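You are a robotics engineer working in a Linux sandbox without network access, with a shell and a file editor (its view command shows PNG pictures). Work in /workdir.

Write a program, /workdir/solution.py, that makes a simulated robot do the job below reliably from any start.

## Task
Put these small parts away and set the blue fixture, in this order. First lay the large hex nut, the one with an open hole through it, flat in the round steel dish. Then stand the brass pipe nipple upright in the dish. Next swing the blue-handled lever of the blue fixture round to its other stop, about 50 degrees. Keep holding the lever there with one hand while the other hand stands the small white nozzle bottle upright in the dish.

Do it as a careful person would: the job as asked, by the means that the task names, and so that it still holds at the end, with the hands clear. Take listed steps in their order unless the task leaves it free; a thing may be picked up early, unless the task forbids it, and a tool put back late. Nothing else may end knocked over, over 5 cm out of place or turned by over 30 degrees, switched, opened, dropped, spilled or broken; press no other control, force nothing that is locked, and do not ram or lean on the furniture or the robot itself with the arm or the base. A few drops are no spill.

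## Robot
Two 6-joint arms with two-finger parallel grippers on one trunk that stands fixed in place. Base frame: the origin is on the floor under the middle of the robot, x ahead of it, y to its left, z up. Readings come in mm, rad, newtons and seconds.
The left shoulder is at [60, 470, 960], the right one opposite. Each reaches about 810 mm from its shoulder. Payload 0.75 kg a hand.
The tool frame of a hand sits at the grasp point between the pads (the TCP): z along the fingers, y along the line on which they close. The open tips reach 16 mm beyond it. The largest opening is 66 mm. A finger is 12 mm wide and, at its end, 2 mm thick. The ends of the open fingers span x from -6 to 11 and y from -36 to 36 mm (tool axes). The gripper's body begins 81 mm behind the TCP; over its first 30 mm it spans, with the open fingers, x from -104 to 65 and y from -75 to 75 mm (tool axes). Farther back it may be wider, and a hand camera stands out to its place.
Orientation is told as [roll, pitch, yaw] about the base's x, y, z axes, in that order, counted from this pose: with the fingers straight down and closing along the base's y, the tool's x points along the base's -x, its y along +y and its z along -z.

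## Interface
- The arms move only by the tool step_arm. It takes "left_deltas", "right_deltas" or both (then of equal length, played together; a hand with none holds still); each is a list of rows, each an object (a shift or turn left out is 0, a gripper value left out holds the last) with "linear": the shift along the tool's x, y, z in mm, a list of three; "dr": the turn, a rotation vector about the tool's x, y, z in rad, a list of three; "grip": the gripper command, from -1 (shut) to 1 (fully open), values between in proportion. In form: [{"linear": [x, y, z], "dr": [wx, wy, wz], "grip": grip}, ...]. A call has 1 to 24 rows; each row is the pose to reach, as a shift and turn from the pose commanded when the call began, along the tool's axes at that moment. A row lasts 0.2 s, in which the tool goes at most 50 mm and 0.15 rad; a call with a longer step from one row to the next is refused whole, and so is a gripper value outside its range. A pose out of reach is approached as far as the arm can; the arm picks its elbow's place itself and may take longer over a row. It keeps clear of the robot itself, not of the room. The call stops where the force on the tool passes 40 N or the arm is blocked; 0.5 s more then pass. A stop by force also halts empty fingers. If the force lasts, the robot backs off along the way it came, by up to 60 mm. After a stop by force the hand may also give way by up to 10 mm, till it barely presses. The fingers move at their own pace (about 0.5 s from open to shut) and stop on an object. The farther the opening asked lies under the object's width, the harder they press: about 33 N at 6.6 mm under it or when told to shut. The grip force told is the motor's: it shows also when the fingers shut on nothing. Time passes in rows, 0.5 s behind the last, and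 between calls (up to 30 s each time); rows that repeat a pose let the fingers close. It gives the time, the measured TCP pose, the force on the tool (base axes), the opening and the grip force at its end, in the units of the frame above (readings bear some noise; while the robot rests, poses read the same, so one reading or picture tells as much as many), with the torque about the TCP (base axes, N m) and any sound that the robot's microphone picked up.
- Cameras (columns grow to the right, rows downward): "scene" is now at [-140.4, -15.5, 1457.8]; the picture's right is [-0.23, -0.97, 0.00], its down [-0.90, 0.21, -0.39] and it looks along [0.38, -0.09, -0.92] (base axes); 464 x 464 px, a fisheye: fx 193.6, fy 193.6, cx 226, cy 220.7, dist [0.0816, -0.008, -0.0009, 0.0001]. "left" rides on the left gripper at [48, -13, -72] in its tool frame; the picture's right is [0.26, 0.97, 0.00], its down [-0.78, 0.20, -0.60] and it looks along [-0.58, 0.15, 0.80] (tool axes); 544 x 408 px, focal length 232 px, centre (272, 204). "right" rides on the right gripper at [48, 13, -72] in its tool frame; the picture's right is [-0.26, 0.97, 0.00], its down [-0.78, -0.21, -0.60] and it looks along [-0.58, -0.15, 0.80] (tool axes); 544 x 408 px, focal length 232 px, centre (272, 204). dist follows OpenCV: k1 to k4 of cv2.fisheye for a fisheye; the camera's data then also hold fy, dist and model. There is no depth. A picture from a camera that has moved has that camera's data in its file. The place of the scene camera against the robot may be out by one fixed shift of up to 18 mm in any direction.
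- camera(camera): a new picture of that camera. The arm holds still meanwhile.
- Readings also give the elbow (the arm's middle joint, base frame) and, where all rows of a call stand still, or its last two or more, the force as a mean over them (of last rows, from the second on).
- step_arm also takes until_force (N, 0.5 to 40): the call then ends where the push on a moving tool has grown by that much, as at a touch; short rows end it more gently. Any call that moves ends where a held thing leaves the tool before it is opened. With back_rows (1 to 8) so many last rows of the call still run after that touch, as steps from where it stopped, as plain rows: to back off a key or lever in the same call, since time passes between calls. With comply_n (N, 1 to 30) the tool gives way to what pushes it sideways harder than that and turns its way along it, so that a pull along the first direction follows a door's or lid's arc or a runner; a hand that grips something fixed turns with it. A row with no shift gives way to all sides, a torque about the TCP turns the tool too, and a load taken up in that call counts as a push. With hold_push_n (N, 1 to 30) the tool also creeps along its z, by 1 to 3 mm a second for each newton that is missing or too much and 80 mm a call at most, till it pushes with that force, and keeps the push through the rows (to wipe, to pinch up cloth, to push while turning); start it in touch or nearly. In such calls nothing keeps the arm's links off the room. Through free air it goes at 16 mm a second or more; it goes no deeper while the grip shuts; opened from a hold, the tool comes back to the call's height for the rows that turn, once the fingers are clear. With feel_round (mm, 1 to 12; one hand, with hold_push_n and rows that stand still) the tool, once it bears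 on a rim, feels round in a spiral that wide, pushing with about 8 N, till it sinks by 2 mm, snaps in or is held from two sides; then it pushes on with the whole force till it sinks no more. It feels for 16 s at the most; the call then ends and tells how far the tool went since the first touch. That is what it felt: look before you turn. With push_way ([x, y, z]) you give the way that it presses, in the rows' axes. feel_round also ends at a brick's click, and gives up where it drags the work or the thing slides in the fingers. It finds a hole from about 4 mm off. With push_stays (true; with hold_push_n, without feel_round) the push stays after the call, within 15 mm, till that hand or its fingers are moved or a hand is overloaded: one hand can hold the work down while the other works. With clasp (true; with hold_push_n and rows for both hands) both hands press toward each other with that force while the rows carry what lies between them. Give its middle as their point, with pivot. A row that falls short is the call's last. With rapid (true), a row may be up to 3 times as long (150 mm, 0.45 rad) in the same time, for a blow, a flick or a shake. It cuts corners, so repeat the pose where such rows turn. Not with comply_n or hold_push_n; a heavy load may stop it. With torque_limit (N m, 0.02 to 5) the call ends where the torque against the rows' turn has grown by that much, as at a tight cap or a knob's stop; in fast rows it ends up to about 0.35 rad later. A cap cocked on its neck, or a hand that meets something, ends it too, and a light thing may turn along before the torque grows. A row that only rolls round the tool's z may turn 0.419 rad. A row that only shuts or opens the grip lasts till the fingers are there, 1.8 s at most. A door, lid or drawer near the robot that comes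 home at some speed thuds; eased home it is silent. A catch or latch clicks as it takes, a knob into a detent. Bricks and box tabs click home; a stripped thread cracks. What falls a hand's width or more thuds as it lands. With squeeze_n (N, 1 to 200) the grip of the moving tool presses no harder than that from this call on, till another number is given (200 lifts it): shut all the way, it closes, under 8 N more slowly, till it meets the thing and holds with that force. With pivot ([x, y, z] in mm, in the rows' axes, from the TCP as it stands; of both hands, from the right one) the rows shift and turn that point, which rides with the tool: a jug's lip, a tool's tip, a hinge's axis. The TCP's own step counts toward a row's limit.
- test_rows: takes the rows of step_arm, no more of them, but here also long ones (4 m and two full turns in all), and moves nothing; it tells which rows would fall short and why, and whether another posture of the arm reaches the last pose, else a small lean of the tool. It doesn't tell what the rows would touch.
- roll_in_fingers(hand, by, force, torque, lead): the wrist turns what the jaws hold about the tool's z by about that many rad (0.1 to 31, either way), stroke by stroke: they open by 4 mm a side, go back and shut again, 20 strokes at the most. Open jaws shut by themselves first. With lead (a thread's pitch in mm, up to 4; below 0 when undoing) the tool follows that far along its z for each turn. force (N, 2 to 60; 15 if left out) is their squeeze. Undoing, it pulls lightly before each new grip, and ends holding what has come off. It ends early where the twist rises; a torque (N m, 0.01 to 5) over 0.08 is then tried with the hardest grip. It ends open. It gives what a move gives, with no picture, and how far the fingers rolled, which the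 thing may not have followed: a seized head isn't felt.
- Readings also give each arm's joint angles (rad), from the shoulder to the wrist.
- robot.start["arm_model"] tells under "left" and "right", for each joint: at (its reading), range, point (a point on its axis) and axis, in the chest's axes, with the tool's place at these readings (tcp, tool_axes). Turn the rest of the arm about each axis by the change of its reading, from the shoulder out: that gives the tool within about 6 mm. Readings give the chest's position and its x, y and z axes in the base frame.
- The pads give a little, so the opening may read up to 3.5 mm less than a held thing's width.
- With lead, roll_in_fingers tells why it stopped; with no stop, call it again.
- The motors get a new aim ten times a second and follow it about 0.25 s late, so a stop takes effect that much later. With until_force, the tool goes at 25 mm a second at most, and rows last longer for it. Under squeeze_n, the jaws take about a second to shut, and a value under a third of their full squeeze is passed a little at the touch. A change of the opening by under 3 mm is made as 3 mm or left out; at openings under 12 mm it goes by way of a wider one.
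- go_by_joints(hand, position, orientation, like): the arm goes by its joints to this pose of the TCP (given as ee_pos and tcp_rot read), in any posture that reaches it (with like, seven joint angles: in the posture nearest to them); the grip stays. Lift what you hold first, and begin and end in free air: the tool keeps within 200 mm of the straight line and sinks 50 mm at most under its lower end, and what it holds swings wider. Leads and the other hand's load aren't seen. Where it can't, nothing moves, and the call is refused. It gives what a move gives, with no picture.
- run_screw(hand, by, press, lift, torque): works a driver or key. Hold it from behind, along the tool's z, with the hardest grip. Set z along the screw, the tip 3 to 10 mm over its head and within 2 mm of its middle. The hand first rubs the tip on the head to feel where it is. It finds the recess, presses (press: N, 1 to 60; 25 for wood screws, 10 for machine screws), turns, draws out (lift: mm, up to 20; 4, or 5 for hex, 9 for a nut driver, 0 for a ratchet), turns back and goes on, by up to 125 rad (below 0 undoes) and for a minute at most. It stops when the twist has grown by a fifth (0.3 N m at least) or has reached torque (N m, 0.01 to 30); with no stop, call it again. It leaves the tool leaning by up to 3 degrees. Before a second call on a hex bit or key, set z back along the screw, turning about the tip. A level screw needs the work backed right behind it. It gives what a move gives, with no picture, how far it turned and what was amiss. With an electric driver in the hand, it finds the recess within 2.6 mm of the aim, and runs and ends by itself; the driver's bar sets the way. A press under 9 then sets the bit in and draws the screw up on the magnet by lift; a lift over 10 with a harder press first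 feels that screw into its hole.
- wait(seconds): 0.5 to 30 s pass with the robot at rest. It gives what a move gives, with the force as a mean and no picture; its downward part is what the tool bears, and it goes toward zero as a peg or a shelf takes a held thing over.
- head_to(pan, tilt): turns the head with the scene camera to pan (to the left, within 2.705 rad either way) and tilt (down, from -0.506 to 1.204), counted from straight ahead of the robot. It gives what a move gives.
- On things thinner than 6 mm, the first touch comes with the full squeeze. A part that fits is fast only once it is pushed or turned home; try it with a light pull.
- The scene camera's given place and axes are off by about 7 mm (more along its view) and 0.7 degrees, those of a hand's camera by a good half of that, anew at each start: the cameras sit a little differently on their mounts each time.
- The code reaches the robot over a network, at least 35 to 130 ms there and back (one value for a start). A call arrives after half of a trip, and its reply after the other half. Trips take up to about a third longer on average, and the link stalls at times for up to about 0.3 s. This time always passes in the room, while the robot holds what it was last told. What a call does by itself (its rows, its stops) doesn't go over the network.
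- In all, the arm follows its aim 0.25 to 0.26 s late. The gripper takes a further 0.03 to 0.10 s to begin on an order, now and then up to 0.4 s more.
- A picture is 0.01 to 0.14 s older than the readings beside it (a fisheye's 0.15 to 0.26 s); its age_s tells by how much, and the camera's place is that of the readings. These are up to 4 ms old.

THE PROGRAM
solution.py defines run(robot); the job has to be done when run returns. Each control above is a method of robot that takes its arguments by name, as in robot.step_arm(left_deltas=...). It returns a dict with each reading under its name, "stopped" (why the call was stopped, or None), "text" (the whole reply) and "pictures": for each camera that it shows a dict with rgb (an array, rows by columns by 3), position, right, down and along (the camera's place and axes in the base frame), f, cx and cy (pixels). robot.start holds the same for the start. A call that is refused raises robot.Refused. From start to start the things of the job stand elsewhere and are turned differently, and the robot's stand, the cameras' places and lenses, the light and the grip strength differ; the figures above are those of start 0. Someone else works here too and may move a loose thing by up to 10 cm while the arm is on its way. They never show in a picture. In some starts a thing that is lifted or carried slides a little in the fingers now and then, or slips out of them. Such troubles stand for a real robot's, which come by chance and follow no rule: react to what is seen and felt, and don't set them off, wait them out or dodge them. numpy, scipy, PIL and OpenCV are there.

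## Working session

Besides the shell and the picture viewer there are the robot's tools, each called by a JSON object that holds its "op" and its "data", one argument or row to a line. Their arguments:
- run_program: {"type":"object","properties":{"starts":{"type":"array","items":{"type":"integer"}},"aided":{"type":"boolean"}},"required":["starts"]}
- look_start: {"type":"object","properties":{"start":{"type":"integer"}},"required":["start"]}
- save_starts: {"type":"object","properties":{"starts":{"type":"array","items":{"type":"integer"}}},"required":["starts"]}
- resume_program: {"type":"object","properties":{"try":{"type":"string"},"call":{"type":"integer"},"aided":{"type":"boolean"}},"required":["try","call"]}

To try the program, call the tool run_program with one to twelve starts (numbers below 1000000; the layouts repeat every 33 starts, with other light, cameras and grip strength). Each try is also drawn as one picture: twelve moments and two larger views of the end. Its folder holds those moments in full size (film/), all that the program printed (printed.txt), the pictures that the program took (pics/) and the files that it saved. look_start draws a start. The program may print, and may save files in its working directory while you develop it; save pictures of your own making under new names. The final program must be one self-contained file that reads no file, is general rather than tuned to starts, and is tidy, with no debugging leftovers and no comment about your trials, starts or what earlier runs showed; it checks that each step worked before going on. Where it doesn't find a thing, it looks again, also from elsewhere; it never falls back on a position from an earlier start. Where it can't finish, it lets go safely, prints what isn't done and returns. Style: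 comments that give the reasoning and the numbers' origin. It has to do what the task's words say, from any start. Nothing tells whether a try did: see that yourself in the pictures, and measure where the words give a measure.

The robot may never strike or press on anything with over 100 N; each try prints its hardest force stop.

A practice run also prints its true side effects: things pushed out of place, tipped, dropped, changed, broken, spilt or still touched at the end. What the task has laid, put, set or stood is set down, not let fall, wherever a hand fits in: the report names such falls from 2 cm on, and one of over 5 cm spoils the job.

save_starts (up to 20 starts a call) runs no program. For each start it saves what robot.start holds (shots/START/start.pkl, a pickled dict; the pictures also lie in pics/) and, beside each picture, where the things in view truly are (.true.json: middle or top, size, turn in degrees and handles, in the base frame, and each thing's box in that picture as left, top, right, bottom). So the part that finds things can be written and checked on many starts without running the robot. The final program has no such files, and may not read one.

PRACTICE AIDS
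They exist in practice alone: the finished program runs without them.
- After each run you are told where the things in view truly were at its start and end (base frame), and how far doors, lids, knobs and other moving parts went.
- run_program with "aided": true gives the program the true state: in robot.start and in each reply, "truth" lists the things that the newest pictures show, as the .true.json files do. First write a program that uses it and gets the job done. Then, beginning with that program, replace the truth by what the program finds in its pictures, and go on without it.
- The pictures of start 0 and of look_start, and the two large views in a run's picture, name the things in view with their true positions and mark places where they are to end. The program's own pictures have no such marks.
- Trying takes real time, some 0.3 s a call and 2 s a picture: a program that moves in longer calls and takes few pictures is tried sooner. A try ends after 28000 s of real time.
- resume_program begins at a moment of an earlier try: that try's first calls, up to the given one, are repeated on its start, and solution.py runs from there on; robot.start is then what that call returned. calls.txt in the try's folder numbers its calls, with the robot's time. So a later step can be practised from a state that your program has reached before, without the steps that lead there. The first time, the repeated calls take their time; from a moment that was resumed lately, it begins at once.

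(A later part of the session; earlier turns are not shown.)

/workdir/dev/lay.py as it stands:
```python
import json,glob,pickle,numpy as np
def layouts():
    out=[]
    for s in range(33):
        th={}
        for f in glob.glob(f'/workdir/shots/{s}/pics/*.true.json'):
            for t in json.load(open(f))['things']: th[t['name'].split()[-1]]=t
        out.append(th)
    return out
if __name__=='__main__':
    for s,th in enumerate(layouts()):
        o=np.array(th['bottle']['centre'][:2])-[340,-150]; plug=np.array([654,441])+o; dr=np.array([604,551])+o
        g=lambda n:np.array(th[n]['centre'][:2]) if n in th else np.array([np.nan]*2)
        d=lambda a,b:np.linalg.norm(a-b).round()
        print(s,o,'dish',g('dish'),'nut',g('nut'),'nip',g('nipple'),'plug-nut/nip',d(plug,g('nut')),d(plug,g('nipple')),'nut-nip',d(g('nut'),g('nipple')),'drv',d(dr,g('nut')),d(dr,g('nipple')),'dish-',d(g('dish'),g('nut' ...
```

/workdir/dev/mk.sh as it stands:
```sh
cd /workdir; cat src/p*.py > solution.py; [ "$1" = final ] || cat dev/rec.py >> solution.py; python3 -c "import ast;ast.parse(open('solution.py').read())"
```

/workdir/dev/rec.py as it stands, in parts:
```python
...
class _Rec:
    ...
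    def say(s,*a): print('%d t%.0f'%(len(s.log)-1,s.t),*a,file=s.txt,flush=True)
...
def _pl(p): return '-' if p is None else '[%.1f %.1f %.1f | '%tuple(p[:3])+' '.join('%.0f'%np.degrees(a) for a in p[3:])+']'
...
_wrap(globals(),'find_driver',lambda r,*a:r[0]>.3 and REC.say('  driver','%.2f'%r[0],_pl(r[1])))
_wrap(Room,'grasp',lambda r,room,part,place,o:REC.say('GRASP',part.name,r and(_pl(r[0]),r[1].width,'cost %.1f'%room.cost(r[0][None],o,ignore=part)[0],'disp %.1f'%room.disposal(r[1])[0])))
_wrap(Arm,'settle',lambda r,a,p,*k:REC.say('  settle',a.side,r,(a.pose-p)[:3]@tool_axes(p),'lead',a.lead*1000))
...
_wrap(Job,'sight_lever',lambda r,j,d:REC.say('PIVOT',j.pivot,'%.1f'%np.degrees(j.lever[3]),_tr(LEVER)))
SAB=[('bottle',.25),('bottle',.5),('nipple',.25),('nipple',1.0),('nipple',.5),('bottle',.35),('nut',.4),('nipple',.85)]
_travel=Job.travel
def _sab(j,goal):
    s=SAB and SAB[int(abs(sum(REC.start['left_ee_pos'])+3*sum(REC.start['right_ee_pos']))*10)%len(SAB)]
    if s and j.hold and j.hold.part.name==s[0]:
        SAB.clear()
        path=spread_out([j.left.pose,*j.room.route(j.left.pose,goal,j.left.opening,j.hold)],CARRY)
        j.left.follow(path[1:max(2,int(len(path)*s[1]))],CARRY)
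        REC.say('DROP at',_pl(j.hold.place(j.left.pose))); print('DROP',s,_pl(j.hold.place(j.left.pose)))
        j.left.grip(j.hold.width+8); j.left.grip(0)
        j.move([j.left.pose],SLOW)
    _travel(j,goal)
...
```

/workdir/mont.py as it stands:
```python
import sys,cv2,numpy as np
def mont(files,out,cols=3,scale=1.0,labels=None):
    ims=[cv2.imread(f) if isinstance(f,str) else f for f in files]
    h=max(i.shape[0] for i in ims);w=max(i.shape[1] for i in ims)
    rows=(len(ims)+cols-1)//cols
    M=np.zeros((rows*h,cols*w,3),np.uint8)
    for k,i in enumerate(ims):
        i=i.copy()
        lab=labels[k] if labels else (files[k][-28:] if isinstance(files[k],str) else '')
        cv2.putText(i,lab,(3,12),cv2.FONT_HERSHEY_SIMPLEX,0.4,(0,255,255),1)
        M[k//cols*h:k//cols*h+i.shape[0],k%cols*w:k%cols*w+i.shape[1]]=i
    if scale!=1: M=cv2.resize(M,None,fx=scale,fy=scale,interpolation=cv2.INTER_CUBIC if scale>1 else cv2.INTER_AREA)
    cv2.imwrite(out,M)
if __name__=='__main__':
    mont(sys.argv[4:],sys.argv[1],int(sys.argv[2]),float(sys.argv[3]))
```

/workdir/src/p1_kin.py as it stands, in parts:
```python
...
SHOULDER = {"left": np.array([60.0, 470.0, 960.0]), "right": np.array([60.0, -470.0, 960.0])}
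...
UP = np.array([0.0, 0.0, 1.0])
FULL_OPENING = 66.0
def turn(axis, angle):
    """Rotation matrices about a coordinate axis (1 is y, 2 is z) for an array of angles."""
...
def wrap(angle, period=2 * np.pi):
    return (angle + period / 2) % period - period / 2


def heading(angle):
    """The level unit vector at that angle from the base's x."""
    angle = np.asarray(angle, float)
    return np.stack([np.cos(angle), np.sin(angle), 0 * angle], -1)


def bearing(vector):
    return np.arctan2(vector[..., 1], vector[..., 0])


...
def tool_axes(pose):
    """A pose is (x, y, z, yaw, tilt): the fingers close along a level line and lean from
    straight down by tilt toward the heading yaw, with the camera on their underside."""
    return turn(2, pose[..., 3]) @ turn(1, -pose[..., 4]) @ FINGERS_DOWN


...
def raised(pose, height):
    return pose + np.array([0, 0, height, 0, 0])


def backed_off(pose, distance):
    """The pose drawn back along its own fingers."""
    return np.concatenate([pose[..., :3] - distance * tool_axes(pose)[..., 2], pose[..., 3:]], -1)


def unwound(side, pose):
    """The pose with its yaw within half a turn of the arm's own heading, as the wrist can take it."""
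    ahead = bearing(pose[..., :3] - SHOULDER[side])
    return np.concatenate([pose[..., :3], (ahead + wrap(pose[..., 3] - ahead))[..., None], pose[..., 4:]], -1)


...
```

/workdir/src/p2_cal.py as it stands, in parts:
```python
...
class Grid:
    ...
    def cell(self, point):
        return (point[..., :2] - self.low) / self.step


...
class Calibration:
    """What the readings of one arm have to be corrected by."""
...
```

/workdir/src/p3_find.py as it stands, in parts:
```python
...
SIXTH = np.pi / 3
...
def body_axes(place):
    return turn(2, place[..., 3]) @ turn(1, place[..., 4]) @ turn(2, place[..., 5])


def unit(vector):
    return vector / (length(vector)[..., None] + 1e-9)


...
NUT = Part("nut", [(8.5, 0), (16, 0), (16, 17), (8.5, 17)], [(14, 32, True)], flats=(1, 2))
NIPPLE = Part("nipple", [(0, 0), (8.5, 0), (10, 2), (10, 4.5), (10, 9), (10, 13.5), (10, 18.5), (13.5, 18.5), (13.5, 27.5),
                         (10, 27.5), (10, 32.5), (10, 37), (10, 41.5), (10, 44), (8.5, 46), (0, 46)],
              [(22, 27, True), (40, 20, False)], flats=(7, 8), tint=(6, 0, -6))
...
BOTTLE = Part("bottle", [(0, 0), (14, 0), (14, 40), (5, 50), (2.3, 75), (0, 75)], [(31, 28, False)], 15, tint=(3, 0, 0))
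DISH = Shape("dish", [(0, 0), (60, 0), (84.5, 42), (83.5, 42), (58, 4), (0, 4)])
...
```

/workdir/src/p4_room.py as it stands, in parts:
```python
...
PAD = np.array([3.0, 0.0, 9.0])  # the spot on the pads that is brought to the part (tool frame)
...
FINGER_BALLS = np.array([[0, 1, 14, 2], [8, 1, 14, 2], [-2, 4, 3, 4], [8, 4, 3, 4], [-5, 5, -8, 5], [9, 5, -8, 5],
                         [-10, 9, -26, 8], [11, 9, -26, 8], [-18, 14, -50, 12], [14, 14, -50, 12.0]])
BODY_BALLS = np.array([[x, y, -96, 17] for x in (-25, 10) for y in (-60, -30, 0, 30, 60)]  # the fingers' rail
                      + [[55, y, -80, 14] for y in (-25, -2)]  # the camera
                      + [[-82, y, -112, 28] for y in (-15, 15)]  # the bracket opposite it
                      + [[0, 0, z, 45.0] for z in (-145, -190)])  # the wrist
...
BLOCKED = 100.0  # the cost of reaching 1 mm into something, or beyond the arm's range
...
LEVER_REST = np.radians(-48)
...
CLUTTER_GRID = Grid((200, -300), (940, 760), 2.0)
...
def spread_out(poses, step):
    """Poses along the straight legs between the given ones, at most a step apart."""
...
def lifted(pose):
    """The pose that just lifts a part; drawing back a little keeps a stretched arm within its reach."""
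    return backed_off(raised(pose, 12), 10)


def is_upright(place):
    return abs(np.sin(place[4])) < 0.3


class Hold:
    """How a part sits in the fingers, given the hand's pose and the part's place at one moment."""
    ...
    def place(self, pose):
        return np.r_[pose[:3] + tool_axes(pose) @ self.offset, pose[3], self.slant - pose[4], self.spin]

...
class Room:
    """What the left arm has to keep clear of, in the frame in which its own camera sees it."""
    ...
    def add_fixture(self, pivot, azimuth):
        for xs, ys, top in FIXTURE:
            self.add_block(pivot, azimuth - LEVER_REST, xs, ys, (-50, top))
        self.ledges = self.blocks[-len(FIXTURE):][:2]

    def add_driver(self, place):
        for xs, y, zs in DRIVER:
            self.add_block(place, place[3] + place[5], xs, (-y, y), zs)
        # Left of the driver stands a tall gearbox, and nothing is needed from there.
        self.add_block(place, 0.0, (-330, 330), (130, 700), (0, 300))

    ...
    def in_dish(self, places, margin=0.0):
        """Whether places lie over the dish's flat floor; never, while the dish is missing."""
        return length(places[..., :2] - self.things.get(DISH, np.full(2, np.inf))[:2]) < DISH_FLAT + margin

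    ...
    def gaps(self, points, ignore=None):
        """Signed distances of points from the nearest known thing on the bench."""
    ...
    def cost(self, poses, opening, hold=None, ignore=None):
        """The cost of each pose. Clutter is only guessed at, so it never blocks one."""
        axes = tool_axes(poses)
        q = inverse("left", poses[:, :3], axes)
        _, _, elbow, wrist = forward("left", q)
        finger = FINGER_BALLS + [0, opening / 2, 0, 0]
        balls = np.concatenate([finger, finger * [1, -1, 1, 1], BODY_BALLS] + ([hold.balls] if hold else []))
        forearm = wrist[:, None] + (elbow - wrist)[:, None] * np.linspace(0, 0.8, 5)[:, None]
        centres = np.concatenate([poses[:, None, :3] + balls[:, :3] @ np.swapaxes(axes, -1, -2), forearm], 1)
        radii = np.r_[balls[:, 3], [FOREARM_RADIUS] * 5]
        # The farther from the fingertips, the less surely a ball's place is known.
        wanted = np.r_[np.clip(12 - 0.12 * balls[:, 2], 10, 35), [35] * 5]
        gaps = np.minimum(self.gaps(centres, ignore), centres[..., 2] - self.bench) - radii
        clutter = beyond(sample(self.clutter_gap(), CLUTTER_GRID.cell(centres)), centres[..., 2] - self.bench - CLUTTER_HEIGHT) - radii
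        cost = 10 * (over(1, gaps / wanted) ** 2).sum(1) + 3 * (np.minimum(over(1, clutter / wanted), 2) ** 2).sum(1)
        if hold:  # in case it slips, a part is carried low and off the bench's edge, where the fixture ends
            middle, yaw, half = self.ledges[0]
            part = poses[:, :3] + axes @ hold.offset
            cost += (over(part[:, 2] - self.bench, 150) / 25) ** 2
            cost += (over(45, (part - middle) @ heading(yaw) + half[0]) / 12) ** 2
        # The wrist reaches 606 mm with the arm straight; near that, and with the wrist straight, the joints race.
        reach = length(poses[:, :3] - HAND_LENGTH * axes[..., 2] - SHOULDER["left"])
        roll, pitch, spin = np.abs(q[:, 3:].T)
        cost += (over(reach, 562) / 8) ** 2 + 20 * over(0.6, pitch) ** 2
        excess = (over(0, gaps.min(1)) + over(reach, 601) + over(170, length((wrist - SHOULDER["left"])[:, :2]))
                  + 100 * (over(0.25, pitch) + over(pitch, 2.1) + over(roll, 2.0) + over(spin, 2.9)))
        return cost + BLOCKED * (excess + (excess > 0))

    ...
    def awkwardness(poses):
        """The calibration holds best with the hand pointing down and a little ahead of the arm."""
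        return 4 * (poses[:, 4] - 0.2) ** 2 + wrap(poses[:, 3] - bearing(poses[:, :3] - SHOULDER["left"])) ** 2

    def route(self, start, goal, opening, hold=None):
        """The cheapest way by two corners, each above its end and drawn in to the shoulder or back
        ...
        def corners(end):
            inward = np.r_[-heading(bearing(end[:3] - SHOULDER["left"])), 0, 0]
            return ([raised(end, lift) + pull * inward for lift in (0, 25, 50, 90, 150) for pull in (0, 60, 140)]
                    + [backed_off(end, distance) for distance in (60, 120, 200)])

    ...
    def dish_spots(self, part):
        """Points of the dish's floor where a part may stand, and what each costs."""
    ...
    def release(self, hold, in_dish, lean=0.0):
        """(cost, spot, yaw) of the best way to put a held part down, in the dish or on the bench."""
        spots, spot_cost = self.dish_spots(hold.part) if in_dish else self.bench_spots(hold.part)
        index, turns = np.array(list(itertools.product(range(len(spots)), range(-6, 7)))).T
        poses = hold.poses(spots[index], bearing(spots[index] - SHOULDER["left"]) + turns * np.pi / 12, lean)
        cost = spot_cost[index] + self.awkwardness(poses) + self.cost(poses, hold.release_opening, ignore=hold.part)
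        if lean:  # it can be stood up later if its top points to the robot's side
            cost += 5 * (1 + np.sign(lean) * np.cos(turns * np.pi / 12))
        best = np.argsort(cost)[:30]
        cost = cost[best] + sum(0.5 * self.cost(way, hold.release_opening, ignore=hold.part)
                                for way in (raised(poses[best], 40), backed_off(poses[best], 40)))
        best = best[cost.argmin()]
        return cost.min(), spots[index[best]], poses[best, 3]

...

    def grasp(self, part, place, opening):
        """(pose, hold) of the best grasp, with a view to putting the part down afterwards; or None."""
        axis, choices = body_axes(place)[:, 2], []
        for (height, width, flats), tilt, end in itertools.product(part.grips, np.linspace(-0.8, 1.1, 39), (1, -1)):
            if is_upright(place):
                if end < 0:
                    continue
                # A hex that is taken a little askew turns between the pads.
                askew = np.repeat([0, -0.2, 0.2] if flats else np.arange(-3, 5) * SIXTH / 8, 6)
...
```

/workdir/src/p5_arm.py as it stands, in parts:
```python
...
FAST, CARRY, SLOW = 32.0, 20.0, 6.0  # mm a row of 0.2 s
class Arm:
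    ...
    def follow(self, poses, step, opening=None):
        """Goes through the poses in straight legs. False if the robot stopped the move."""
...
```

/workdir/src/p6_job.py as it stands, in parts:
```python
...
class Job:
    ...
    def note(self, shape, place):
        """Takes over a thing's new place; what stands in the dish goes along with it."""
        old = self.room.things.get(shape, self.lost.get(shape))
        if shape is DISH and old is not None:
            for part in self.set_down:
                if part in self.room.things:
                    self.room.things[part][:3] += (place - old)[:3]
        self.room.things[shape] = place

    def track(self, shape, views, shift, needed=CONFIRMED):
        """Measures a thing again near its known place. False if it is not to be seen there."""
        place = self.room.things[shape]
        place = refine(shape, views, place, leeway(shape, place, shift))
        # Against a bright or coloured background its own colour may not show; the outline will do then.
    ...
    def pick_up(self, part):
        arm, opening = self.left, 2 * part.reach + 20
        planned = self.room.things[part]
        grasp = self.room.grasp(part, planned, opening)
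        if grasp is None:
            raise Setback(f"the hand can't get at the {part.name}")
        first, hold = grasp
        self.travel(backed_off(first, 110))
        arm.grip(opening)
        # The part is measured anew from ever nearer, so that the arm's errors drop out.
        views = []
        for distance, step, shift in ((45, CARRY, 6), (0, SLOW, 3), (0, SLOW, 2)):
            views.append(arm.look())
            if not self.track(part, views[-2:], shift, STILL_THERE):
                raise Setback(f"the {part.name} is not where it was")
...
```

```bash
cd /workdir; cp -r src /tmp/src_before_askew; python3 - <<'E'
import re
p='src/p4_room.py'; s=open(p).read()
s=s.replace('''        finger = FINGER_BALLS + [0, opening / 2, 0, 0]
        balls = np.concatenate([finger, finger * [1, -1, 1, 1], BODY_BALLS] + ([hold.balls] if hold else []))
        forearm = wrist[:, None] + (elbow - wrist)[:, None] * np.linspace(0, 0.8, 5)[:, None]
        centres = np.concatenate([poses[:, None, :3] + balls[:, :3] @ np.swapaxes(axes, -1, -2), forearm], 1)
''','''        balls = np.concatenate([FINGER_BALLS, FINGER_BALLS * [1, -1, 1, 1], BODY_BALLS] + ([hold.balls] if hold else []))
        hand = np.tile(balls[:, :3], (len(poses), 1, 1))
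        hand[:, :2 * len(FINGER_BALLS), 1] += np.outer(opening, np.repeat([0.5, -0.5], len(FINGER_BALLS)))
        forearm = wrist[:, None] + (elbow - wrist)[:, None] * np.linspace(0, 0.8, 5)[:, None]
        centres = np.concatenate([poses[:, None, :3] + hand @ np.swapaxes(axes, -1, -2), forearm], 1)
''')
a=s.index('    def grasp(self')
s=s[:a]+'''    def grasp(self, part, place):
        """(pose, opening, hold) of the best grasp, with a view to putting the part down afterwards; or None."""
        axis, choices = body_axes(place)[:, 2], []
        for (height, width, flats), tilt in itertools.product(part.grips, np.linspace(-0.8, 1.1, 39)):
            # A hex or a lying part that is taken askew turns into line between the pads.
            if is_upright(place):
                askew = np.repeat([0, -0.2, 0.2] if flats else np.arange(-3, 5) * SIXTH / 8, 6)
                yaws = place[3] + place[5] + SIXTH / 2 + askew + np.arange(len(askew)) * SIXTH
                across = np.full(len(yaws), 2 * part.reach)
                # Where there are flats, they give the surer grip; beside them a fingertip may catch on their corners.
                unsure = 60 * askew ** 2 if flats else (len(part.spins) > 1) * (12 + 15 * askew ** 2)
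            else:
                askew = np.repeat(np.linspace(-0.9, 0.9, 13), 2)
                yaws = bearing(axis) + askew + np.arange(len(askew)) * np.pi
                across = 2 * part.reach * np.cos(askew) + part.height * np.abs(np.sin(askew))
                unsure = 100 * askew ** 2 + 12 * (len(part.spins) > 1 and not flats)
            openings = np.minimum(across + 20, FULL_OPENING)
            poses = np.c_[np.tile(place[:3] + (height - part.height / 2) * axis, (len(yaws), 1)), yaws, np.full(len(yaws), tilt)]
            poses[:, :3] -= tool_axes(poses) @ PAD
            poses = unwound("left", poses)
            ways = (backed_off(poses, 45), backed_off(poses, 110), lifted(poses))
            cost = (unsure + self.awkwardness(poses) + self.cost(poses, openings, ignore=part)
                    + sum(0.5 * self.cost(way, openings, ignore=part) for way in ways))
            # An upright part is held alike from all sides, a lying one differently from its two ends.
            sides = 1 if is_upright(place) else 2
            for side in range(sides):
                k = side + sides * cost[side::sides].argmin()
                choices.append((cost[k], poses[k], openings[k], Hold(part, width, poses[k], place)))
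        best, chosen = np.inf, None
        for cost, pose, opening, hold in sorted(choices, key=lambda choice: choice[0]):
            if cost >= min(best, 3 * BLOCKED):
                break
            disposal = self.disposal(hold)
            if disposal and cost + disposal[0] < best:
                best, chosen = cost + disposal[0], (pose, opening, hold)
        return chosen

'''
open(p,'w').write(s)
E
cat > dev/m1.py <<'E'
exec(open('/workdir/dev/ld.py').read())
exec(open('/workdir/dev/lay.py').read().split("if __name__")[0])
def room(th):
    o=np.r_[np.array(th['bottle']['centre'][:2])-[340,-150],0]
    R=Room(Calibration('left')); R.roughness[:]=0
    cv2.circle(R.roughness,CLUTTER_GRID.cell(np.array([654,441,0])+o).astype(int).tolist(),14,9,-1)
    R.add_driver(np.r_[np.array([613,547,901])+o,0,0,np.radians(-22)]); R.add_fixture(np.array([475,-350,896])+o,LEVER_REST)
    for sh in (DISH,NUT,NIPPLE,BOTTLE): R.things[sh]=np.r_[th[sh.name]['centre'],0,0,np.radians(th[sh.name]['yaw'])+ (SIXTH/2)].astype(float)
    return R
def chain(R,part):
    out=[]
    for k in range(4):
        g=R.grasp(part,R.things[part])
        if g is None: return False,out+['NOGRASP']
        pose,op,hold=g; pl=R.things.pop(part); c=R.cost(pose[None],op)[0]
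        ask=0 if is_upright(pl) else np.degrees(wrap(pose[3]-bearing(body_axes(pl)[:,2]),np.pi))
        hold=Hold(part,hold.width,pose,hold.place(pose))
        d=R.disposal(hold)
        if d is None: return False,out+['NODISP']
        p=hold.poses(*d[1:]); w=R.route(lifted(pose),raised(p,55),hold.width,hold)
        R.things[part]=hold.place(p)
        out.append('(%.0f/%.0f a%.0f w%d c%.0f d%.0f t%.0f%s)'%(*np.degrees(pose[3:]),ask,hold.width,c,d[0],np.degrees(p[4]),'' if w else ' NOWAY'))
        if R.in_dish(d[1]): return True,out
    return False,out
if __name__=='__main__':
    mode=sys.argv[1]; rng=np.random.default_rng(int(sys.argv[2])); L=[t for t in layouts() if 'nut' in t and 'nipple' in t]; ok=n=0
    for it in range(int(sys.argv[3])):
        s=rng.integers(len(L)); R=room(L[s]); part=NIPPLE if 'nip' in mode else BOTTLE
        for p in (NUT,NIPPLE):
            if p is part: break
            sp,c=R.dish_spots(p); R.things[p]=np.r_[sp[c.argmin()]+p.height/2*UP,0,0,0]
        a=R.things.pop(part); dish=R.things[DISH]
        while 1:
            if 'dish' in mode: xy=dish[:3]+rng.uniform(0,40)*heading(rng.uniform(0,7))
            else: xy=a[:3]+unit((dish-a)[:3]*[1,1,0])*rng.uniform(0,90 if part is NIPPLE else 250)+rng.normal(size=3)*30
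            z=884 if 'dish' in mode else 880
            for m,yw,h in R.ledges:
                if (np.abs((xy-m)@turn(2,yw))<h)[:2].all(): z=max(z,m[2]+h[2])
            pl=np.r_[xy[:2],z+part.radius,rng.uniform(0,2*np.pi),np.pi/2,0]
            pts=pl[:3]+np.linspace(-.5,.5 if part is NIPPLE else .1,5)[:,None]*(part.height-16)*body_axes(pl)[:,2]
            if R.gaps(pts).min()>part.radius-1 and xy[0]>285: break
        R.things[part]=pl; t0=time.time()
        r,out=chain(R,part); ok+=r; n+=1
        print('ok ' if r else 'BAD',s,pl[:3].round(),'%.0f'%np.degrees(pl[3]),*out,'%.0fs'%(time.time()-t0),flush=True)
    print(ok,n)
E
(timeout 550 python3 dev/m1.py nip 0 25 > /tmp/m_a.txt 2>&1 &  timeout 550 python3 dev/m1.py bot 0 25 > /tmp/m_b.txt 2>&1; wait); cat /tmp/m_a.txt /tmp/m_b.txt
```

```text
ok  23 [750. 390. 894.] 329 (3/43 a34 w27 c22 d215 t43) (-85/52 a26 w27 c10 d8 t-38) 16s
ok  17 [716. 316. 894.] 294 (-49/46 a17 w27 c7 d216 t46) (-70/52 a26 w27 c10 d7 t-38) 20s
ok  18 [635. 309. 894.] 311 (131/-20 a0 w27 c4 d206 t-20) (-20/52 a-17 w27 c11 d7 t-38) 15s
ok  0 [560. 380. 894.] 45 (-135/-9 a0 w27 c5 d206 t-9) (11/52 a17 w27 c11 d8 t-38) 18s
ok  0 [569. 344. 894.] 353 (-7/6 a0 w27 c6 d213 t6) (84/52 a-0 w27 c10 d8 t-38) 18s
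ok  18 [663. 318. 894.] 49 (100/-37 a52 w27 c20 d27 t53) 7s
ok  16 [589. 425. 894.] 336 (156/-9 a0 w27 c5 d206 t-9) (-12/49 a-17 w27 c9 d9 t-41) 15s
ok  20 [483. 419. 894.] 122 (-50/49 a9 w27 c7 d9 t-41) 8s
ok  21 [525. 389. 894.] 300 (94/46 a-26 w27 c7 d11 t-44) 12s
BAD 10 [679. 414. 894.] 121 NOGRASP 1s
ok  16 [605. 410. 894.] 146 (-34/49 a0 w27 c7 d9 t-41) 5s
ok  4 [710. 418. 894.] 242 (45/52 a-17 w27 c10 d7 t-38) 2s
ok  24 [573. 291. 894.] 334 (-26/9 a0 w27 c6 d213 t9) (84/49 a0 w27 c7 d9 t-41) 17s
ok  5 [675. 378. 894.] 342 (-1/26 a17 w20 c12 d214 t26) (69/49 a0 w27 c7 d11 t-41) 14s
ok  0 [596. 338. 894.] 149 (-39/52 a-9 w27 c10 d8 t-38) 5s
ok  12 [611. 480. 894.] 262 (-106/-40 a-9 w20 c5 d3 t50) 3s
ok  27 [485. 402. 894.] 345 (-15/-17 a-0 w20 c5 d43 t73) 10s
ok  25 [772. 433. 894.] 173 (-7/49 a0 w27 c8 d9 t-41) 3s
ok  9 [708. 274. 894.] 159 (-21/46 a0 w27 c7 d13 t-44) 3s
ok  6 [651. 373. 894.] 10 (-170/-17 a0 w27 c65 d206 t-17) (-35/49 a-17 w27 c9 d9 t-41) 13s
ok  25 [750. 437. 894.] 24 (24/46 a-0 w27 c7 d217 t46) (13/43 a-34 w27 c15 d16 t-47) 15s
ok  20 [519. 362. 894.] 348 (-12/-6 a-0 w27 c5 d213 t-6) (84/49 a0 w27 c7 d9 t-41) 16s
ok  3 [602. 252. 894.] 45 (96/-26 a52 w20 c5 d29 t64) 8s
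ok  15 [700. 366. 894.] 202 (22/49 a0 w27 c7 d10 t-41) 2s
ok  12 [715. 474. 894.] 133 (-4/40 a43 w27 c20 d24 t-50) 2s
24 25
ok  23 [ 367. -130.  979.] 329 (-31/49 a-0 w28 c6 d215 t49) (123/-40 a43 w28 c15 d6 t50) 8s
ok  17 [381.  30. 979.] 294 (-49/29 a17 w28 c5 d213 t29) (-70/49 a26 w28 c6 d7 t-41) 10s
BAD 18 [369.  94. 894.] 359 NOGRASP 1s
ok  0 [ 361. -110.  979.] 175 (-14/57 a-9 w28 c11 d4 t-33) 2s
BAD 20 [406.  45. 894.] 214 NOGRASP 1s
ok  24 [352.  25. 979.] 224 (-161/-46 a-26 w28 c3 d3 t44) 1s
ok  1 [ 360. -103.  979.] 83 (-63/54 a34 w28 c25 d5 t-36) 2s
ok  2 [ 328. -122.  979.] 209 (-14/63 a-43 w28 c7 d2 t-27) 1s
ok  25 [429. 102. 894.] 38 (-125/52 a17 w28 c20 d5 t-38) 2s
BAD 8 [372.  87. 894.] 180 NOGRASP 1s
ok  1 [315. -65. 979.] 273 (-87/26 a-0 w28 c1 d213 t26) (-111/-40 a0 w28 c3 d8 t50) 7s
ok  11 [366.  54. 979.] 264 (-147/-46 a-52 w28 c3 d2 t44) 2s
ok  20 [ 388. -159.  979.] 54 (-83/49 a43 w28 c36 d7 t-41) 1s
ok  19 [436. -62. 979.] 155 (-25/52 a0 w28 c18 d5 t-38) 1s
ok  24 [349.  48. 979.] 81 (-73/63 a26 w28 c12 d2 t-27) 2s
ok  27 [347. -11. 979.] 291 (-69/17 a0 w28 c5 d212 t17) (84/49 a0 w28 c6 d7 t-41) 8s
ok  1 [357. -89. 979.] 345 (-23/40 a-9 w28 c4 d214 t40) (86/-32 a17 w28 c3 d18 t58) 10s
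ok  15 [ 384. -129.  979.] 52 (-93/43 a34 w28 c43 d11 t-47) 2s
ok  22 [316. -15. 979.] 99 (-81/49 a0 w28 c6 d7 t-41) 3s
ok  11 [320. -28. 979.] 279 (99/-17 a-0 w28 c3 d205 t-17) (3/49 a17 w28 c7 d7 t-41) 10s
ok  0 [380.  11. 959.] 310 (-50/20 a0 w28 c4 d213 t20) (-62/46 a34 w28 c11 d8 t-44) 11s
ok  8 [337. -45. 979.] 60 (-94/43 a26 w28 c17 d11 t-47) 2s
BAD 19 [453. 108. 894.] 189 NOGRASP 1s
ok  11 [303.  40. 979.] 2 (-143/43 a34 w28 c8 d11 t-47) 6s
ok  15 [ 327. -150.  979.] 26 (-111/52 a43 w28 c29 d6 t-38) 2s
21 25
```

```bash
cd /workdir; python3 - <<'E'
p='src/p4_room.py'; s=open(p).read()
old=s[s.index("        index, turns = np.array(list(itertools.product(range(len(spots)), range(-6, 7)))).T"):s.index("        best = np.argsort(cost)[:30]")]
new='''        index, turns = np.array(list(itertools.product(range(len(spots)), range(-6, 7)))).T
        turns = turns * np.pi / (7 if lean else 12)
        poses = hold.poses(spots[index], bearing(spots[index] - SHOULDER["left"]) + turns, lean)
        cost = spot_cost[index] + self.awkwardness(poses) + self.cost(poses, hold.release_opening, ignore=hold.part)
        if lean:  # it can be stood up later if its top points to the robot's side
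            cost += 12 * (1 + np.sign(lean) * np.cos(turns))
'''
s=s.replace(old,new)
open(p,'w').write(s)
p='src/p6_job.py'; s=open(p).read()
s=s.replace('''        """Takes over a thing's new place; what stands in the dish goes along with it."""
        old = self.room.things.get(shape, self.lost.get(shape))
        if shape is DISH and old is not None:
            for part in self.set_down:
                if part in self.room.things:
                    self.room.things[part][:3] += (place - old)[:3]
''','''        """Takes over a thing's new place; what stands in the dish goes along with it."""
        old = self.room.things.get(shape, self.lost.get(shape, place))
        if shape is DISH:
            for part in self.set_down:
                if part in self.room.things:
                    self.room.things[part][:3] += (place - old)[:3]
        if shape.reversible and not is_upright(place):
            # Its ends look alike. Its top points as it did before or, if it has toppled, away from where it stood.
            top = (place - old)[:3] if is_upright(old) else body_axes(old)[:, 2]
            if body_axes(place)[:, 2] @ top < 0:
                place = np.r_[place[:3], place[3] + np.pi, np.pi - place[4], -place[5]]
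''')
s=s.replace('''        arm, opening = self.left, 2 * part.reach + 20
        planned = self.room.things[part]
        grasp = self.room.grasp(part, planned, opening)
''','''        arm, planned = self.left, self.room.things[part]
        grasp = self.room.grasp(part, planned)
''').replace("first, hold = grasp","first, opening, hold = grasp")
open(p,'w').write(s)
p='dev/rec.py'; s=open(p).read()
s=s.replace("""lambda r,room,part,place,o:REC.say('GRASP',part.name,r and(_pl(r[0]),r[1].width,'cost %.1f'%room.cost(r[0][None],o,ignore=part)[0],'disp %.1f'%room.disposal(r[1])[0]))""",
"""lambda r,room,part,place:REC.say('GRASP',part.name,_pl(place),r and(_pl(r[0]),r[2].width,'open %.0f cost %.1f'%(r[1],room.cost(r[0][None],r[1],ignore=part)[0]),'disp %.1f'%room.disposal(r[2])[0]))""")
open(p,'w').write(s)
E
sed -n '/def pick_up/,/def measure_hold/p' src/p6_job.py
```

```text
    def pick_up(self, part):
        arm, planned = self.left, self.room.things[part]
        grasp = self.room.grasp(part, planned)
        if grasp is None:
            raise Setback(f"the hand can't get at the {part.name}")
        first, opening, hold = grasp
        self.travel(backed_off(first, 110))
        arm.grip(opening)
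        # The part is measured anew from ever nearer, so that the arm's errors drop out.
        views = []
        for distance, step, shift in ((45, CARRY, 6), (0, SLOW, 3), (0, SLOW, 2)):
            views.append(arm.look())
            if not self.track(part, views[-2:], shift, STILL_THERE):
                raise Setback(f"the {part.name} is not where it was")
            place = self.room.things[part]
            pose = first + np.r_[0, 0, 0, (place - planned)[3] + hold.by_flats * (place - planned)[5], 0]
            pose[:3] = place[:3] - tool_axes(pose) @ hold.offset
            if length((arm.pose - pose)[:3]) > 8:
                self.move([backed_off(pose, distance + 25), backed_off(pose, distance)], step)
        if not arm.settle(pose):
            raise Setback(f"the hand did not get to the {part.name}")
        arm.grip(0, part.squeeze)
        if not hold.width - PAD_GIVE < arm.opening < hold.width * HEXAGON.max() + 2:
            raise Setback(f"the fingers got no proper grip on the {part.name}")
        self.hold = Hold(part, arm.opening, arm.pose, self.room.things.pop(part))
        if part in self.set_down:
            self.set_down.remove(part)
        self.move([lifted(pose)], SLOW)
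        self.measure_hold(arm.look())

    def measure_hold(self, view):
```

```bash
cd /workdir; sh dev/mk.sh
```

```text
(no output)
```

{"op": "run_program", "data": {
  "starts": [46,49,51,53],
  "aided": true
}}

```text
start 46: the program ran to its end; ended at 266 s after 147 calls; force stops 0; side effects: none; picture: runs/018_start46/film.png
truly, at the start (base frame, mm): heavy hex nut middle [543.0, 348.0, 888.0], turned 27.0 degrees; steel sorting dish middle [377.0, 177.0, 901.0], turned 6.0 degrees; brass pipe nipple middle [797.0, 445.0, 903.0], turned -109.0 degrees; blue holding fixture swing arm middle [527.0, -308.0, 896.0], turned to 0.0 degrees (shut 0.0, open 50.0); thread lock bottle middle [340.0, -50.0, 1002.0], turned 90.0 degrees; hammer middle [565.0, 130.0, 896.0], turned 94.0 degrees
truly, at the end (base frame, mm): heavy hex nut middle [405.0, 184.0, 892.0], turned 36.0 degrees; steel sorting dish middle [377.0, 177.0, 901.0], turned 6.0 degrees; brass pipe nipple middle [371.0, 140.0, 907.0], turned 133.0 degrees; blue holding fixture swing arm middle [553.0, -247.0, 896.0], turned to 50.0 degrees (shut 0.0, open 50.0); thread lock bottle middle [356.0, 196.0, 921.0], turned 104.0 degrees; hammer middle [565.0, 130.0, 896.0], turned 94.0 degrees; small combination spanner middle [820.0, 51.0, 899.0], turned 110.0 degrees
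truly, parts that move: blue holding fixture swing arm turns from 0 (shut) to 50 (open) degrees: 0 at the start, 0 to 50 on the way, 50 at the end; impact driver trigger slides from 0 (shut) to 6 (open) mm: -0 at the start, -0 to -0 on the way, -0 at the end; impact driver socket turns from 0 (shut) to 360 (open) degrees: 0 at the start, 0 to 0 on the way, 0 at the end; impact driver battery catch turns from 0 (shut) to 12 (open) degrees: -0 at the start, -0 to -0 on the way, -0 at the end
DROP ('nipple', 0.5) [605.9 350.7 1045.8 | -6 -1 -19]
SETBACK 72 the nipple slipped out of the fingers
The nut, the nipple and the bottle are in the dish, and the lever is at its other stop.
cpu 54 calls 148 t 266.0

start 49: the program ran to its end; ended at 267 s after 150 calls; force stops 0; side effects: none; picture: runs/018_start49/film.png
truly, at the start (base frame, mm): heavy hex nut middle [657.0, 206.0, 888.0], turned -177.0 degrees; steel sorting dish middle [456.0, 269.0, 901.0], turned -69.0 degrees; brass pipe nipple middle [733.0, 391.0, 903.0], turned -27.0 degrees; blue holding fixture swing arm middle [528.0, -458.0, 896.0], turned to 0.0 degrees (shut 0.0, open 50.0); thread lock bottle middle [340.0, -200.0, 1002.0], turned 90.0 degrees; impact driver middle [604.0, 501.0, 1031.0], turned -22.0 degrees; gearbox housing middle [577.0, 917.0, 1226.0], turned 90.0 degrees; battery pack middle [613.0, 497.0, 901.0], turned -22.0 degrees; hammer middle [565.0, -20.0, 896.0], turned 94.0 degrees; impact driver socket middle [681.0, 470.0, 1105.0], turned to 0.0 degrees (shut 0.0, open 360.0)
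truly, at the end (base frame, mm): heavy hex nut middle [486.0, 288.0, 892.0], turned -159.0 degrees; steel sorting dish middle [456.0, 269.0, 901.0], turned -69.0 degrees; brass pipe nipple middle [461.0, 240.0, 907.0], turned -100.0 degrees; blue holding fixture swing arm middle [554.0, -397.0, 896.0], turned to 50.0 degrees (shut 0.0, open 50.0); thread lock bottle middle [438.0, 281.0, 921.0], turned 72.0 degrees; hammer middle [565.0, -20.0, 896.0], turned 94.0 degrees; impact driver middle [604.0, 501.0, 1031.0], turned -22.0 degrees; battery pack middle [613.0, 497.0, 901.0], turned -22.0 degrees; small combination spanner middle [820.0, -99.0, 899.0], turned 110.0 degrees
truly, parts that move: blue holding fixture swing arm turns from 0 (shut) to 50 (open) degrees: 0 at the start, 0 to 50 on the way, 50 at the end; impact driver socket turns from 0 (shut) to 360 (open) degrees: 0 at the start, 0 to 0 on the way, 0 at the end; impact driver trigger slides from 0 (shut) to 6 (open) mm: -0 at the start, -0 to -0 on the way, -0 at the end; impact driver battery catch turns from 0 (shut) to 12 (open) degrees: -0 at the start, -0 to -0 on the way, -0 at the end
DROP ('nipple', 0.25) [688.1 388.2 964.4 | 25 4 -20]
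SETBACK 72 the nipple slipped out of the fingers
The nut, the nipple and the bottle are in the dish, and the lever is at its other stop.
cpu 51 calls 151 t 266.7

start 51: the program ran to its end; ended at 347 s after 184 calls; force stops 1, the hardest at 40 N; side effects: none; picture: runs/018_start51/film.png
truly, at the start (base frame, mm): heavy hex nut middle [605.0, 490.0, 888.0], turned 116.0 degrees; steel sorting dish middle [370.0, 336.0, 901.0], turned -159.0 degrees; blue holding fixture swing arm middle [527.0, -308.0, 896.0], turned to 0.0 degrees (shut 0.0, open 50.0); thread lock bottle middle [340.0, -50.0, 1002.0], turned 90.0 degrees; hammer middle [565.0, 130.0, 896.0], turned 94.0 degrees
truly, at the end (base frame, mm): heavy hex nut middle [397.0, 354.0, 892.0], turned 116.0 degrees; steel sorting dish middle [370.0, 336.0, 901.0], turned -159.0 degrees; brass pipe nipple middle [381.0, 314.0, 907.0], turned -87.0 degrees; blue holding fixture swing arm middle [553.0, -247.0, 896.0], turned to 50.0 degrees (shut 0.0, open 50.0); thread lock bottle middle [343.0, 346.0, 921.0], turned 126.0 degrees; hammer middle [565.0, 130.0, 896.0], turned 94.0 degrees; impact driver middle [604.0, 651.0, 1031.0], turned -22.0 degrees; battery pack middle [613.0, 647.0, 901.0], turned -22.0 degrees; small combination spanner middle [820.0, 51.0, 899.0], turned 110.0 degrees; build record pad middle [870.0, 50.0, 888.0], turned 98.0 degrees
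truly, parts that move: blue holding fixture swing arm turns from 0 (shut) to 50 (open) degrees: 0 at the start, 0 to 50 on the way, 50 at the end; impact driver trigger slides from 0 (shut) to 6 (open) mm: -0 at the start, -0 to -0 on the way, -0 at the end; impact driver socket turns from 0 (shut) to 360 (open) degrees: 0 at the start, 0 to 0 on the way, 0 at the end; impact driver battery catch turns from 0 (shut) to 12 (open) degrees: -0 at the start, -0 to -0 on the way, -0 at the end
DROP ('nipple', 0.5) [566.1 443.3 970.6 | 40 1 -24]
SETBACK 72 the nipple slipped out of the fingers
STOP 149 stopped in row 1 (right hand): the force on the tool passed its limit 
The nut, the nipple and the bottle are in the dish, and the lever is at its other stop.
cpu 80 calls 185 t 346.7

start 53: the program ran to its end; ended at 279 s after 152 calls; force stops 0; side effects: none; picture: runs/018_start53/film.png
truly, at the start (base frame, mm): heavy hex nut middle [697.0, 437.0, 888.0], turned 114.0 degrees; steel sorting dish middle [370.0, 396.0, 901.0], turned 65.0 degrees; brass pipe nipple middle [624.0, 455.0, 903.0], turned 77.0 degrees; blue holding fixture swing arm middle [528.0, -308.0, 896.0], turned to 0.0 degrees (shut 0.0, open 50.0); thread lock bottle middle [340.0, -50.0, 1002.0], turned 90.0 degrees; impact driver middle [604.0, 651.0, 1031.0], turned -22.0 degrees
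truly, at the end (base frame, mm): heavy hex nut middle [391.0, 419.0, 892.0], turned 141.0 degrees; steel sorting dish middle [370.0, 396.0, 901.0], turned 65.0 degrees; brass pipe nipple middle [378.0, 366.0, 907.0], turned 11.0 degrees; blue holding fixture swing arm middle [553.0, -247.0, 896.0], turned to 50.0 degrees (shut 0.0, open 50.0); thread lock bottle middle [347.0, 403.0, 921.0], turned 35.0 degrees; hammer middle [565.0, 130.0, 896.0], turned 94.0 degrees; impact driver middle [604.0, 651.0, 1031.0], turned -22.0 degrees; pipe plug middle [654.0, 541.0, 894.0], turned -10.0 degrees; battery pack middle [613.0, 647.0, 901.0], turned -22.0 degrees; impact driver socket middle [681.0, 620.0, 1105.0], turned to 0.0 degrees (shut 0.0, open 360.0); small combination spanner middle [820.0, 51.0, 899.0], turned 110.0 degrees
truly, parts that move: blue holding fixture swing arm turns from 0 (shut) to 50 (open) degrees: 0 at the start, 0 to 50 on the way, 50 at the end; impact driver socket turns from 0 (shut) to 360 (open) degrees: 0 at the start, 0 to 0 on the way, 0 at the end; impact driver trigger slides from 0 (shut) to 6 (open) mm: -0 at the start, -0 to -0 on the way, -0 at the end; impact driver battery catch turns from 0 (shut) to 12 (open) degrees: -0 at the start, -0 to -0 on the way, -0 at the end
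DROP ('bottle', 0.5) [335.6 172.5 1016.2 | -37 -1 59]
SETBACK 116 the bottle slipped out of the fingers
The nut, the nipple and the bottle are in the dish, and the lever is at its other stop.
cpu 60 calls 153 t 278.5
```

```bash
cd /workdir; for s in 46 49 51 53; do echo == $s; awk '/DROP/{f=1} f' runs/018_start$s/trace.txt | grep "GRASP\|SETBACK\|DROP\|HOVER\|grip left.*-> [0-4]" | cut -c1-170; done
```

```text
== 46
68 t136 DROP at [605.9 350.7 1045.8 | -6 -1 -19]
69 t138   grip left 27 -> 27.0 0.1
70 t140   grip left 0 -> 0.0 25.2
72 t142   grip left 0 -> 0.0 24.9
72 t142 SETBACK the nipple slipped out of the fingers
76 t148 GRASP nipple [604.9 352.3 903.7 | 0 0 33] ('[602.7 352.2 912.0 | 3 32]', 27, 'open 51 cost 0.0', 'disp 1.6')
84 t162   grip left 0 -> 26.3 33.2
91 t176 HOVER [369.9 143.6 912.8 | -107 33] cost 0.2
95 t181   grip left 41 -> 41.1 0.0
119 t226 GRASP bottle [337.4 -52.5 1001.6 | 0 0 0] ('[336.7 -51.4 1004.5 | -60 26]', 28, 'open 48 cost 0.0', 'disp 0.3')
121 t231   grip left 48 -> 48.1 0.1
127 t238   grip left 0 -> 26.6 13.1
133 t247 HOVER [355.6 193.9 925.3 | -43 24] cost 0.0
137 t252   grip left 42 -> 41.8 0.1
== 49
68 t133 DROP at [688.1 388.2 964.4 | 25 4 -20]
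69 t136   grip left 28 -> 27.9 0.0
70 t138   grip left 0 -> 0.0 17.1
72 t140   grip left 0 -> 0.0 17.7
72 t140 SETBACK the nipple slipped out of the fingers
76 t146 GRASP nipple [687.7 386.2 903.4 | 0 0 4] ('[685.7 385.5 929.7 | 19 32]', 20, 'open 51 cost 1.3', 'disp 0.6')
84 t158   grip left 0 -> 19.8 22.2
91 t169 HOVER [459.0 249.2 934.9 | -59 36] cost 0.0
95 t174   grip left 35 -> 34.5 0.0
121 t220 GRASP bottle [348.5 -191.7 1006.4 | 0 0 0] ('[346.3 -186.6 1007.6 | -68 54]', 28, 'open 48 cost 3.8', 'disp 11.5')
123 t225   grip left 48 -> 48.0 0.0
129 t232   grip left 0 -> 26.7 13.5
136 t244 HOVER [437.5 298.5 924.6 | -86 58] cost 13.0
140 t249   grip left 42 -> 41.7 0.0
== 51
68 t129 DROP at [566.1 443.3 970.6 | 40 1 -24]
69 t130   grip left 27 -> 27.3 0.0
70 t132   grip left 0 -> 0.0 24.8
72 t134   grip left 0 -> 0.0 24.0
72 t134 SETBACK the nipple slipped out of the fingers
78 t156 GRASP nipple [606.1 440.4 892.9 | 81 87 0] ('[608.2 458.8 903.1 | -73 29]', 20, 'open 66 cost 6.7', 'disp 28.5')
87 t181   grip left 0 -> 19.1 32.6
94 t192 HOVER [483.6 516.1 906.1 | 5 25] cost 1.3
100 t199   grip left 34 -> 34.1 0.1
109 t221 GRASP nipple [514.3 520.1 893.3 | 188 93 -0] ('[511.0 518.2 901.6 | 25 49]', 27, 'open 63 cost 9.9', 'disp 13.5')
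117 t236   grip left 0 -> 29.7 32.7
124 t249 HOVER [378.3 321.5 909.5 | 64 -36] cost 0.5
128 t256   grip left 45 -> 44.7 0.1
154 t304 GRASP bottle [338.7 -48.2 1002.8 | 0 0 0] ('[338.1 -47.2 1005.7 | -60 26]', 28, 'open 48 cost 0.0', 'disp 0.3')
156 t309   grip left 48 -> 47.5 0.1
163 t318   grip left 0 -> 26.8 12.5
170 t328 HOVER [339.6 349.1 924.1 | -23 26] cost 0.0
174 t332   grip left 42 -> 41.8 0.0
== 53
112 t199 DROP at [335.6 172.5 1016.2 | -37 -1 59]
113 t201   grip left 35 -> 34.8 0.1
114 t202   grip left 0 -> 0.0 23.8
116 t204   grip left 0 -> 0.0 23.7
116 t204 SETBACK the bottle slipped out of the fingers
118 t207   grip left 50 -> 49.9 0.0
122 t221 GRASP bottle [407.6 164.9 893.5 | -6 90 0] ('[407.8 169.2 899.2 | 29 -34]', 28, 'open 66 cost 15.3', 'disp 11.3')
130 t239   grip left 0 -> 28.4 14.0
138 t255 HOVER [337.7 411.9 921.2 | -88 56] cost 9.9
142 t260   grip left 43 -> 43.8 0.0
```

```bash
cd /workdir; python3 - <<'E'
p='dev/rec.py'; s=open(p).read()
s=s.replace("SAB=[('bottle',.25),('bottle',.5),('nipple',.25),('nipple',1.0),('nipple',.5),('bottle',.35),('nut',.4),('nipple',.85)]",
"SAB=[('bottle',.15),('bottle',.25),('nipple',.25),('nipple',.35),('nipple',.5),('bottle',.35),('nut',.4),('bottle',.6)]")
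s=s.replace("        REC.say('DROP at'","""        rg=np.random.default_rng(int(abs(sum(REC.start['left_ee_pos']))*10))
        for _ in range(30):
            q=j.left.pose+np.r_[0,0,15,rg.uniform(-1.5,1.5),rg.choice([-.6,.6])]
            if j.room.cost(spread_out([j.left.pose,q],10),j.left.opening,j.hold)[1:].max()<40: j.left.follow([q],CARRY); break
        REC.say('DROP at'""")
open(p,'w').write(s)
E
sh dev/mk.sh
```

```text
(no output)
```

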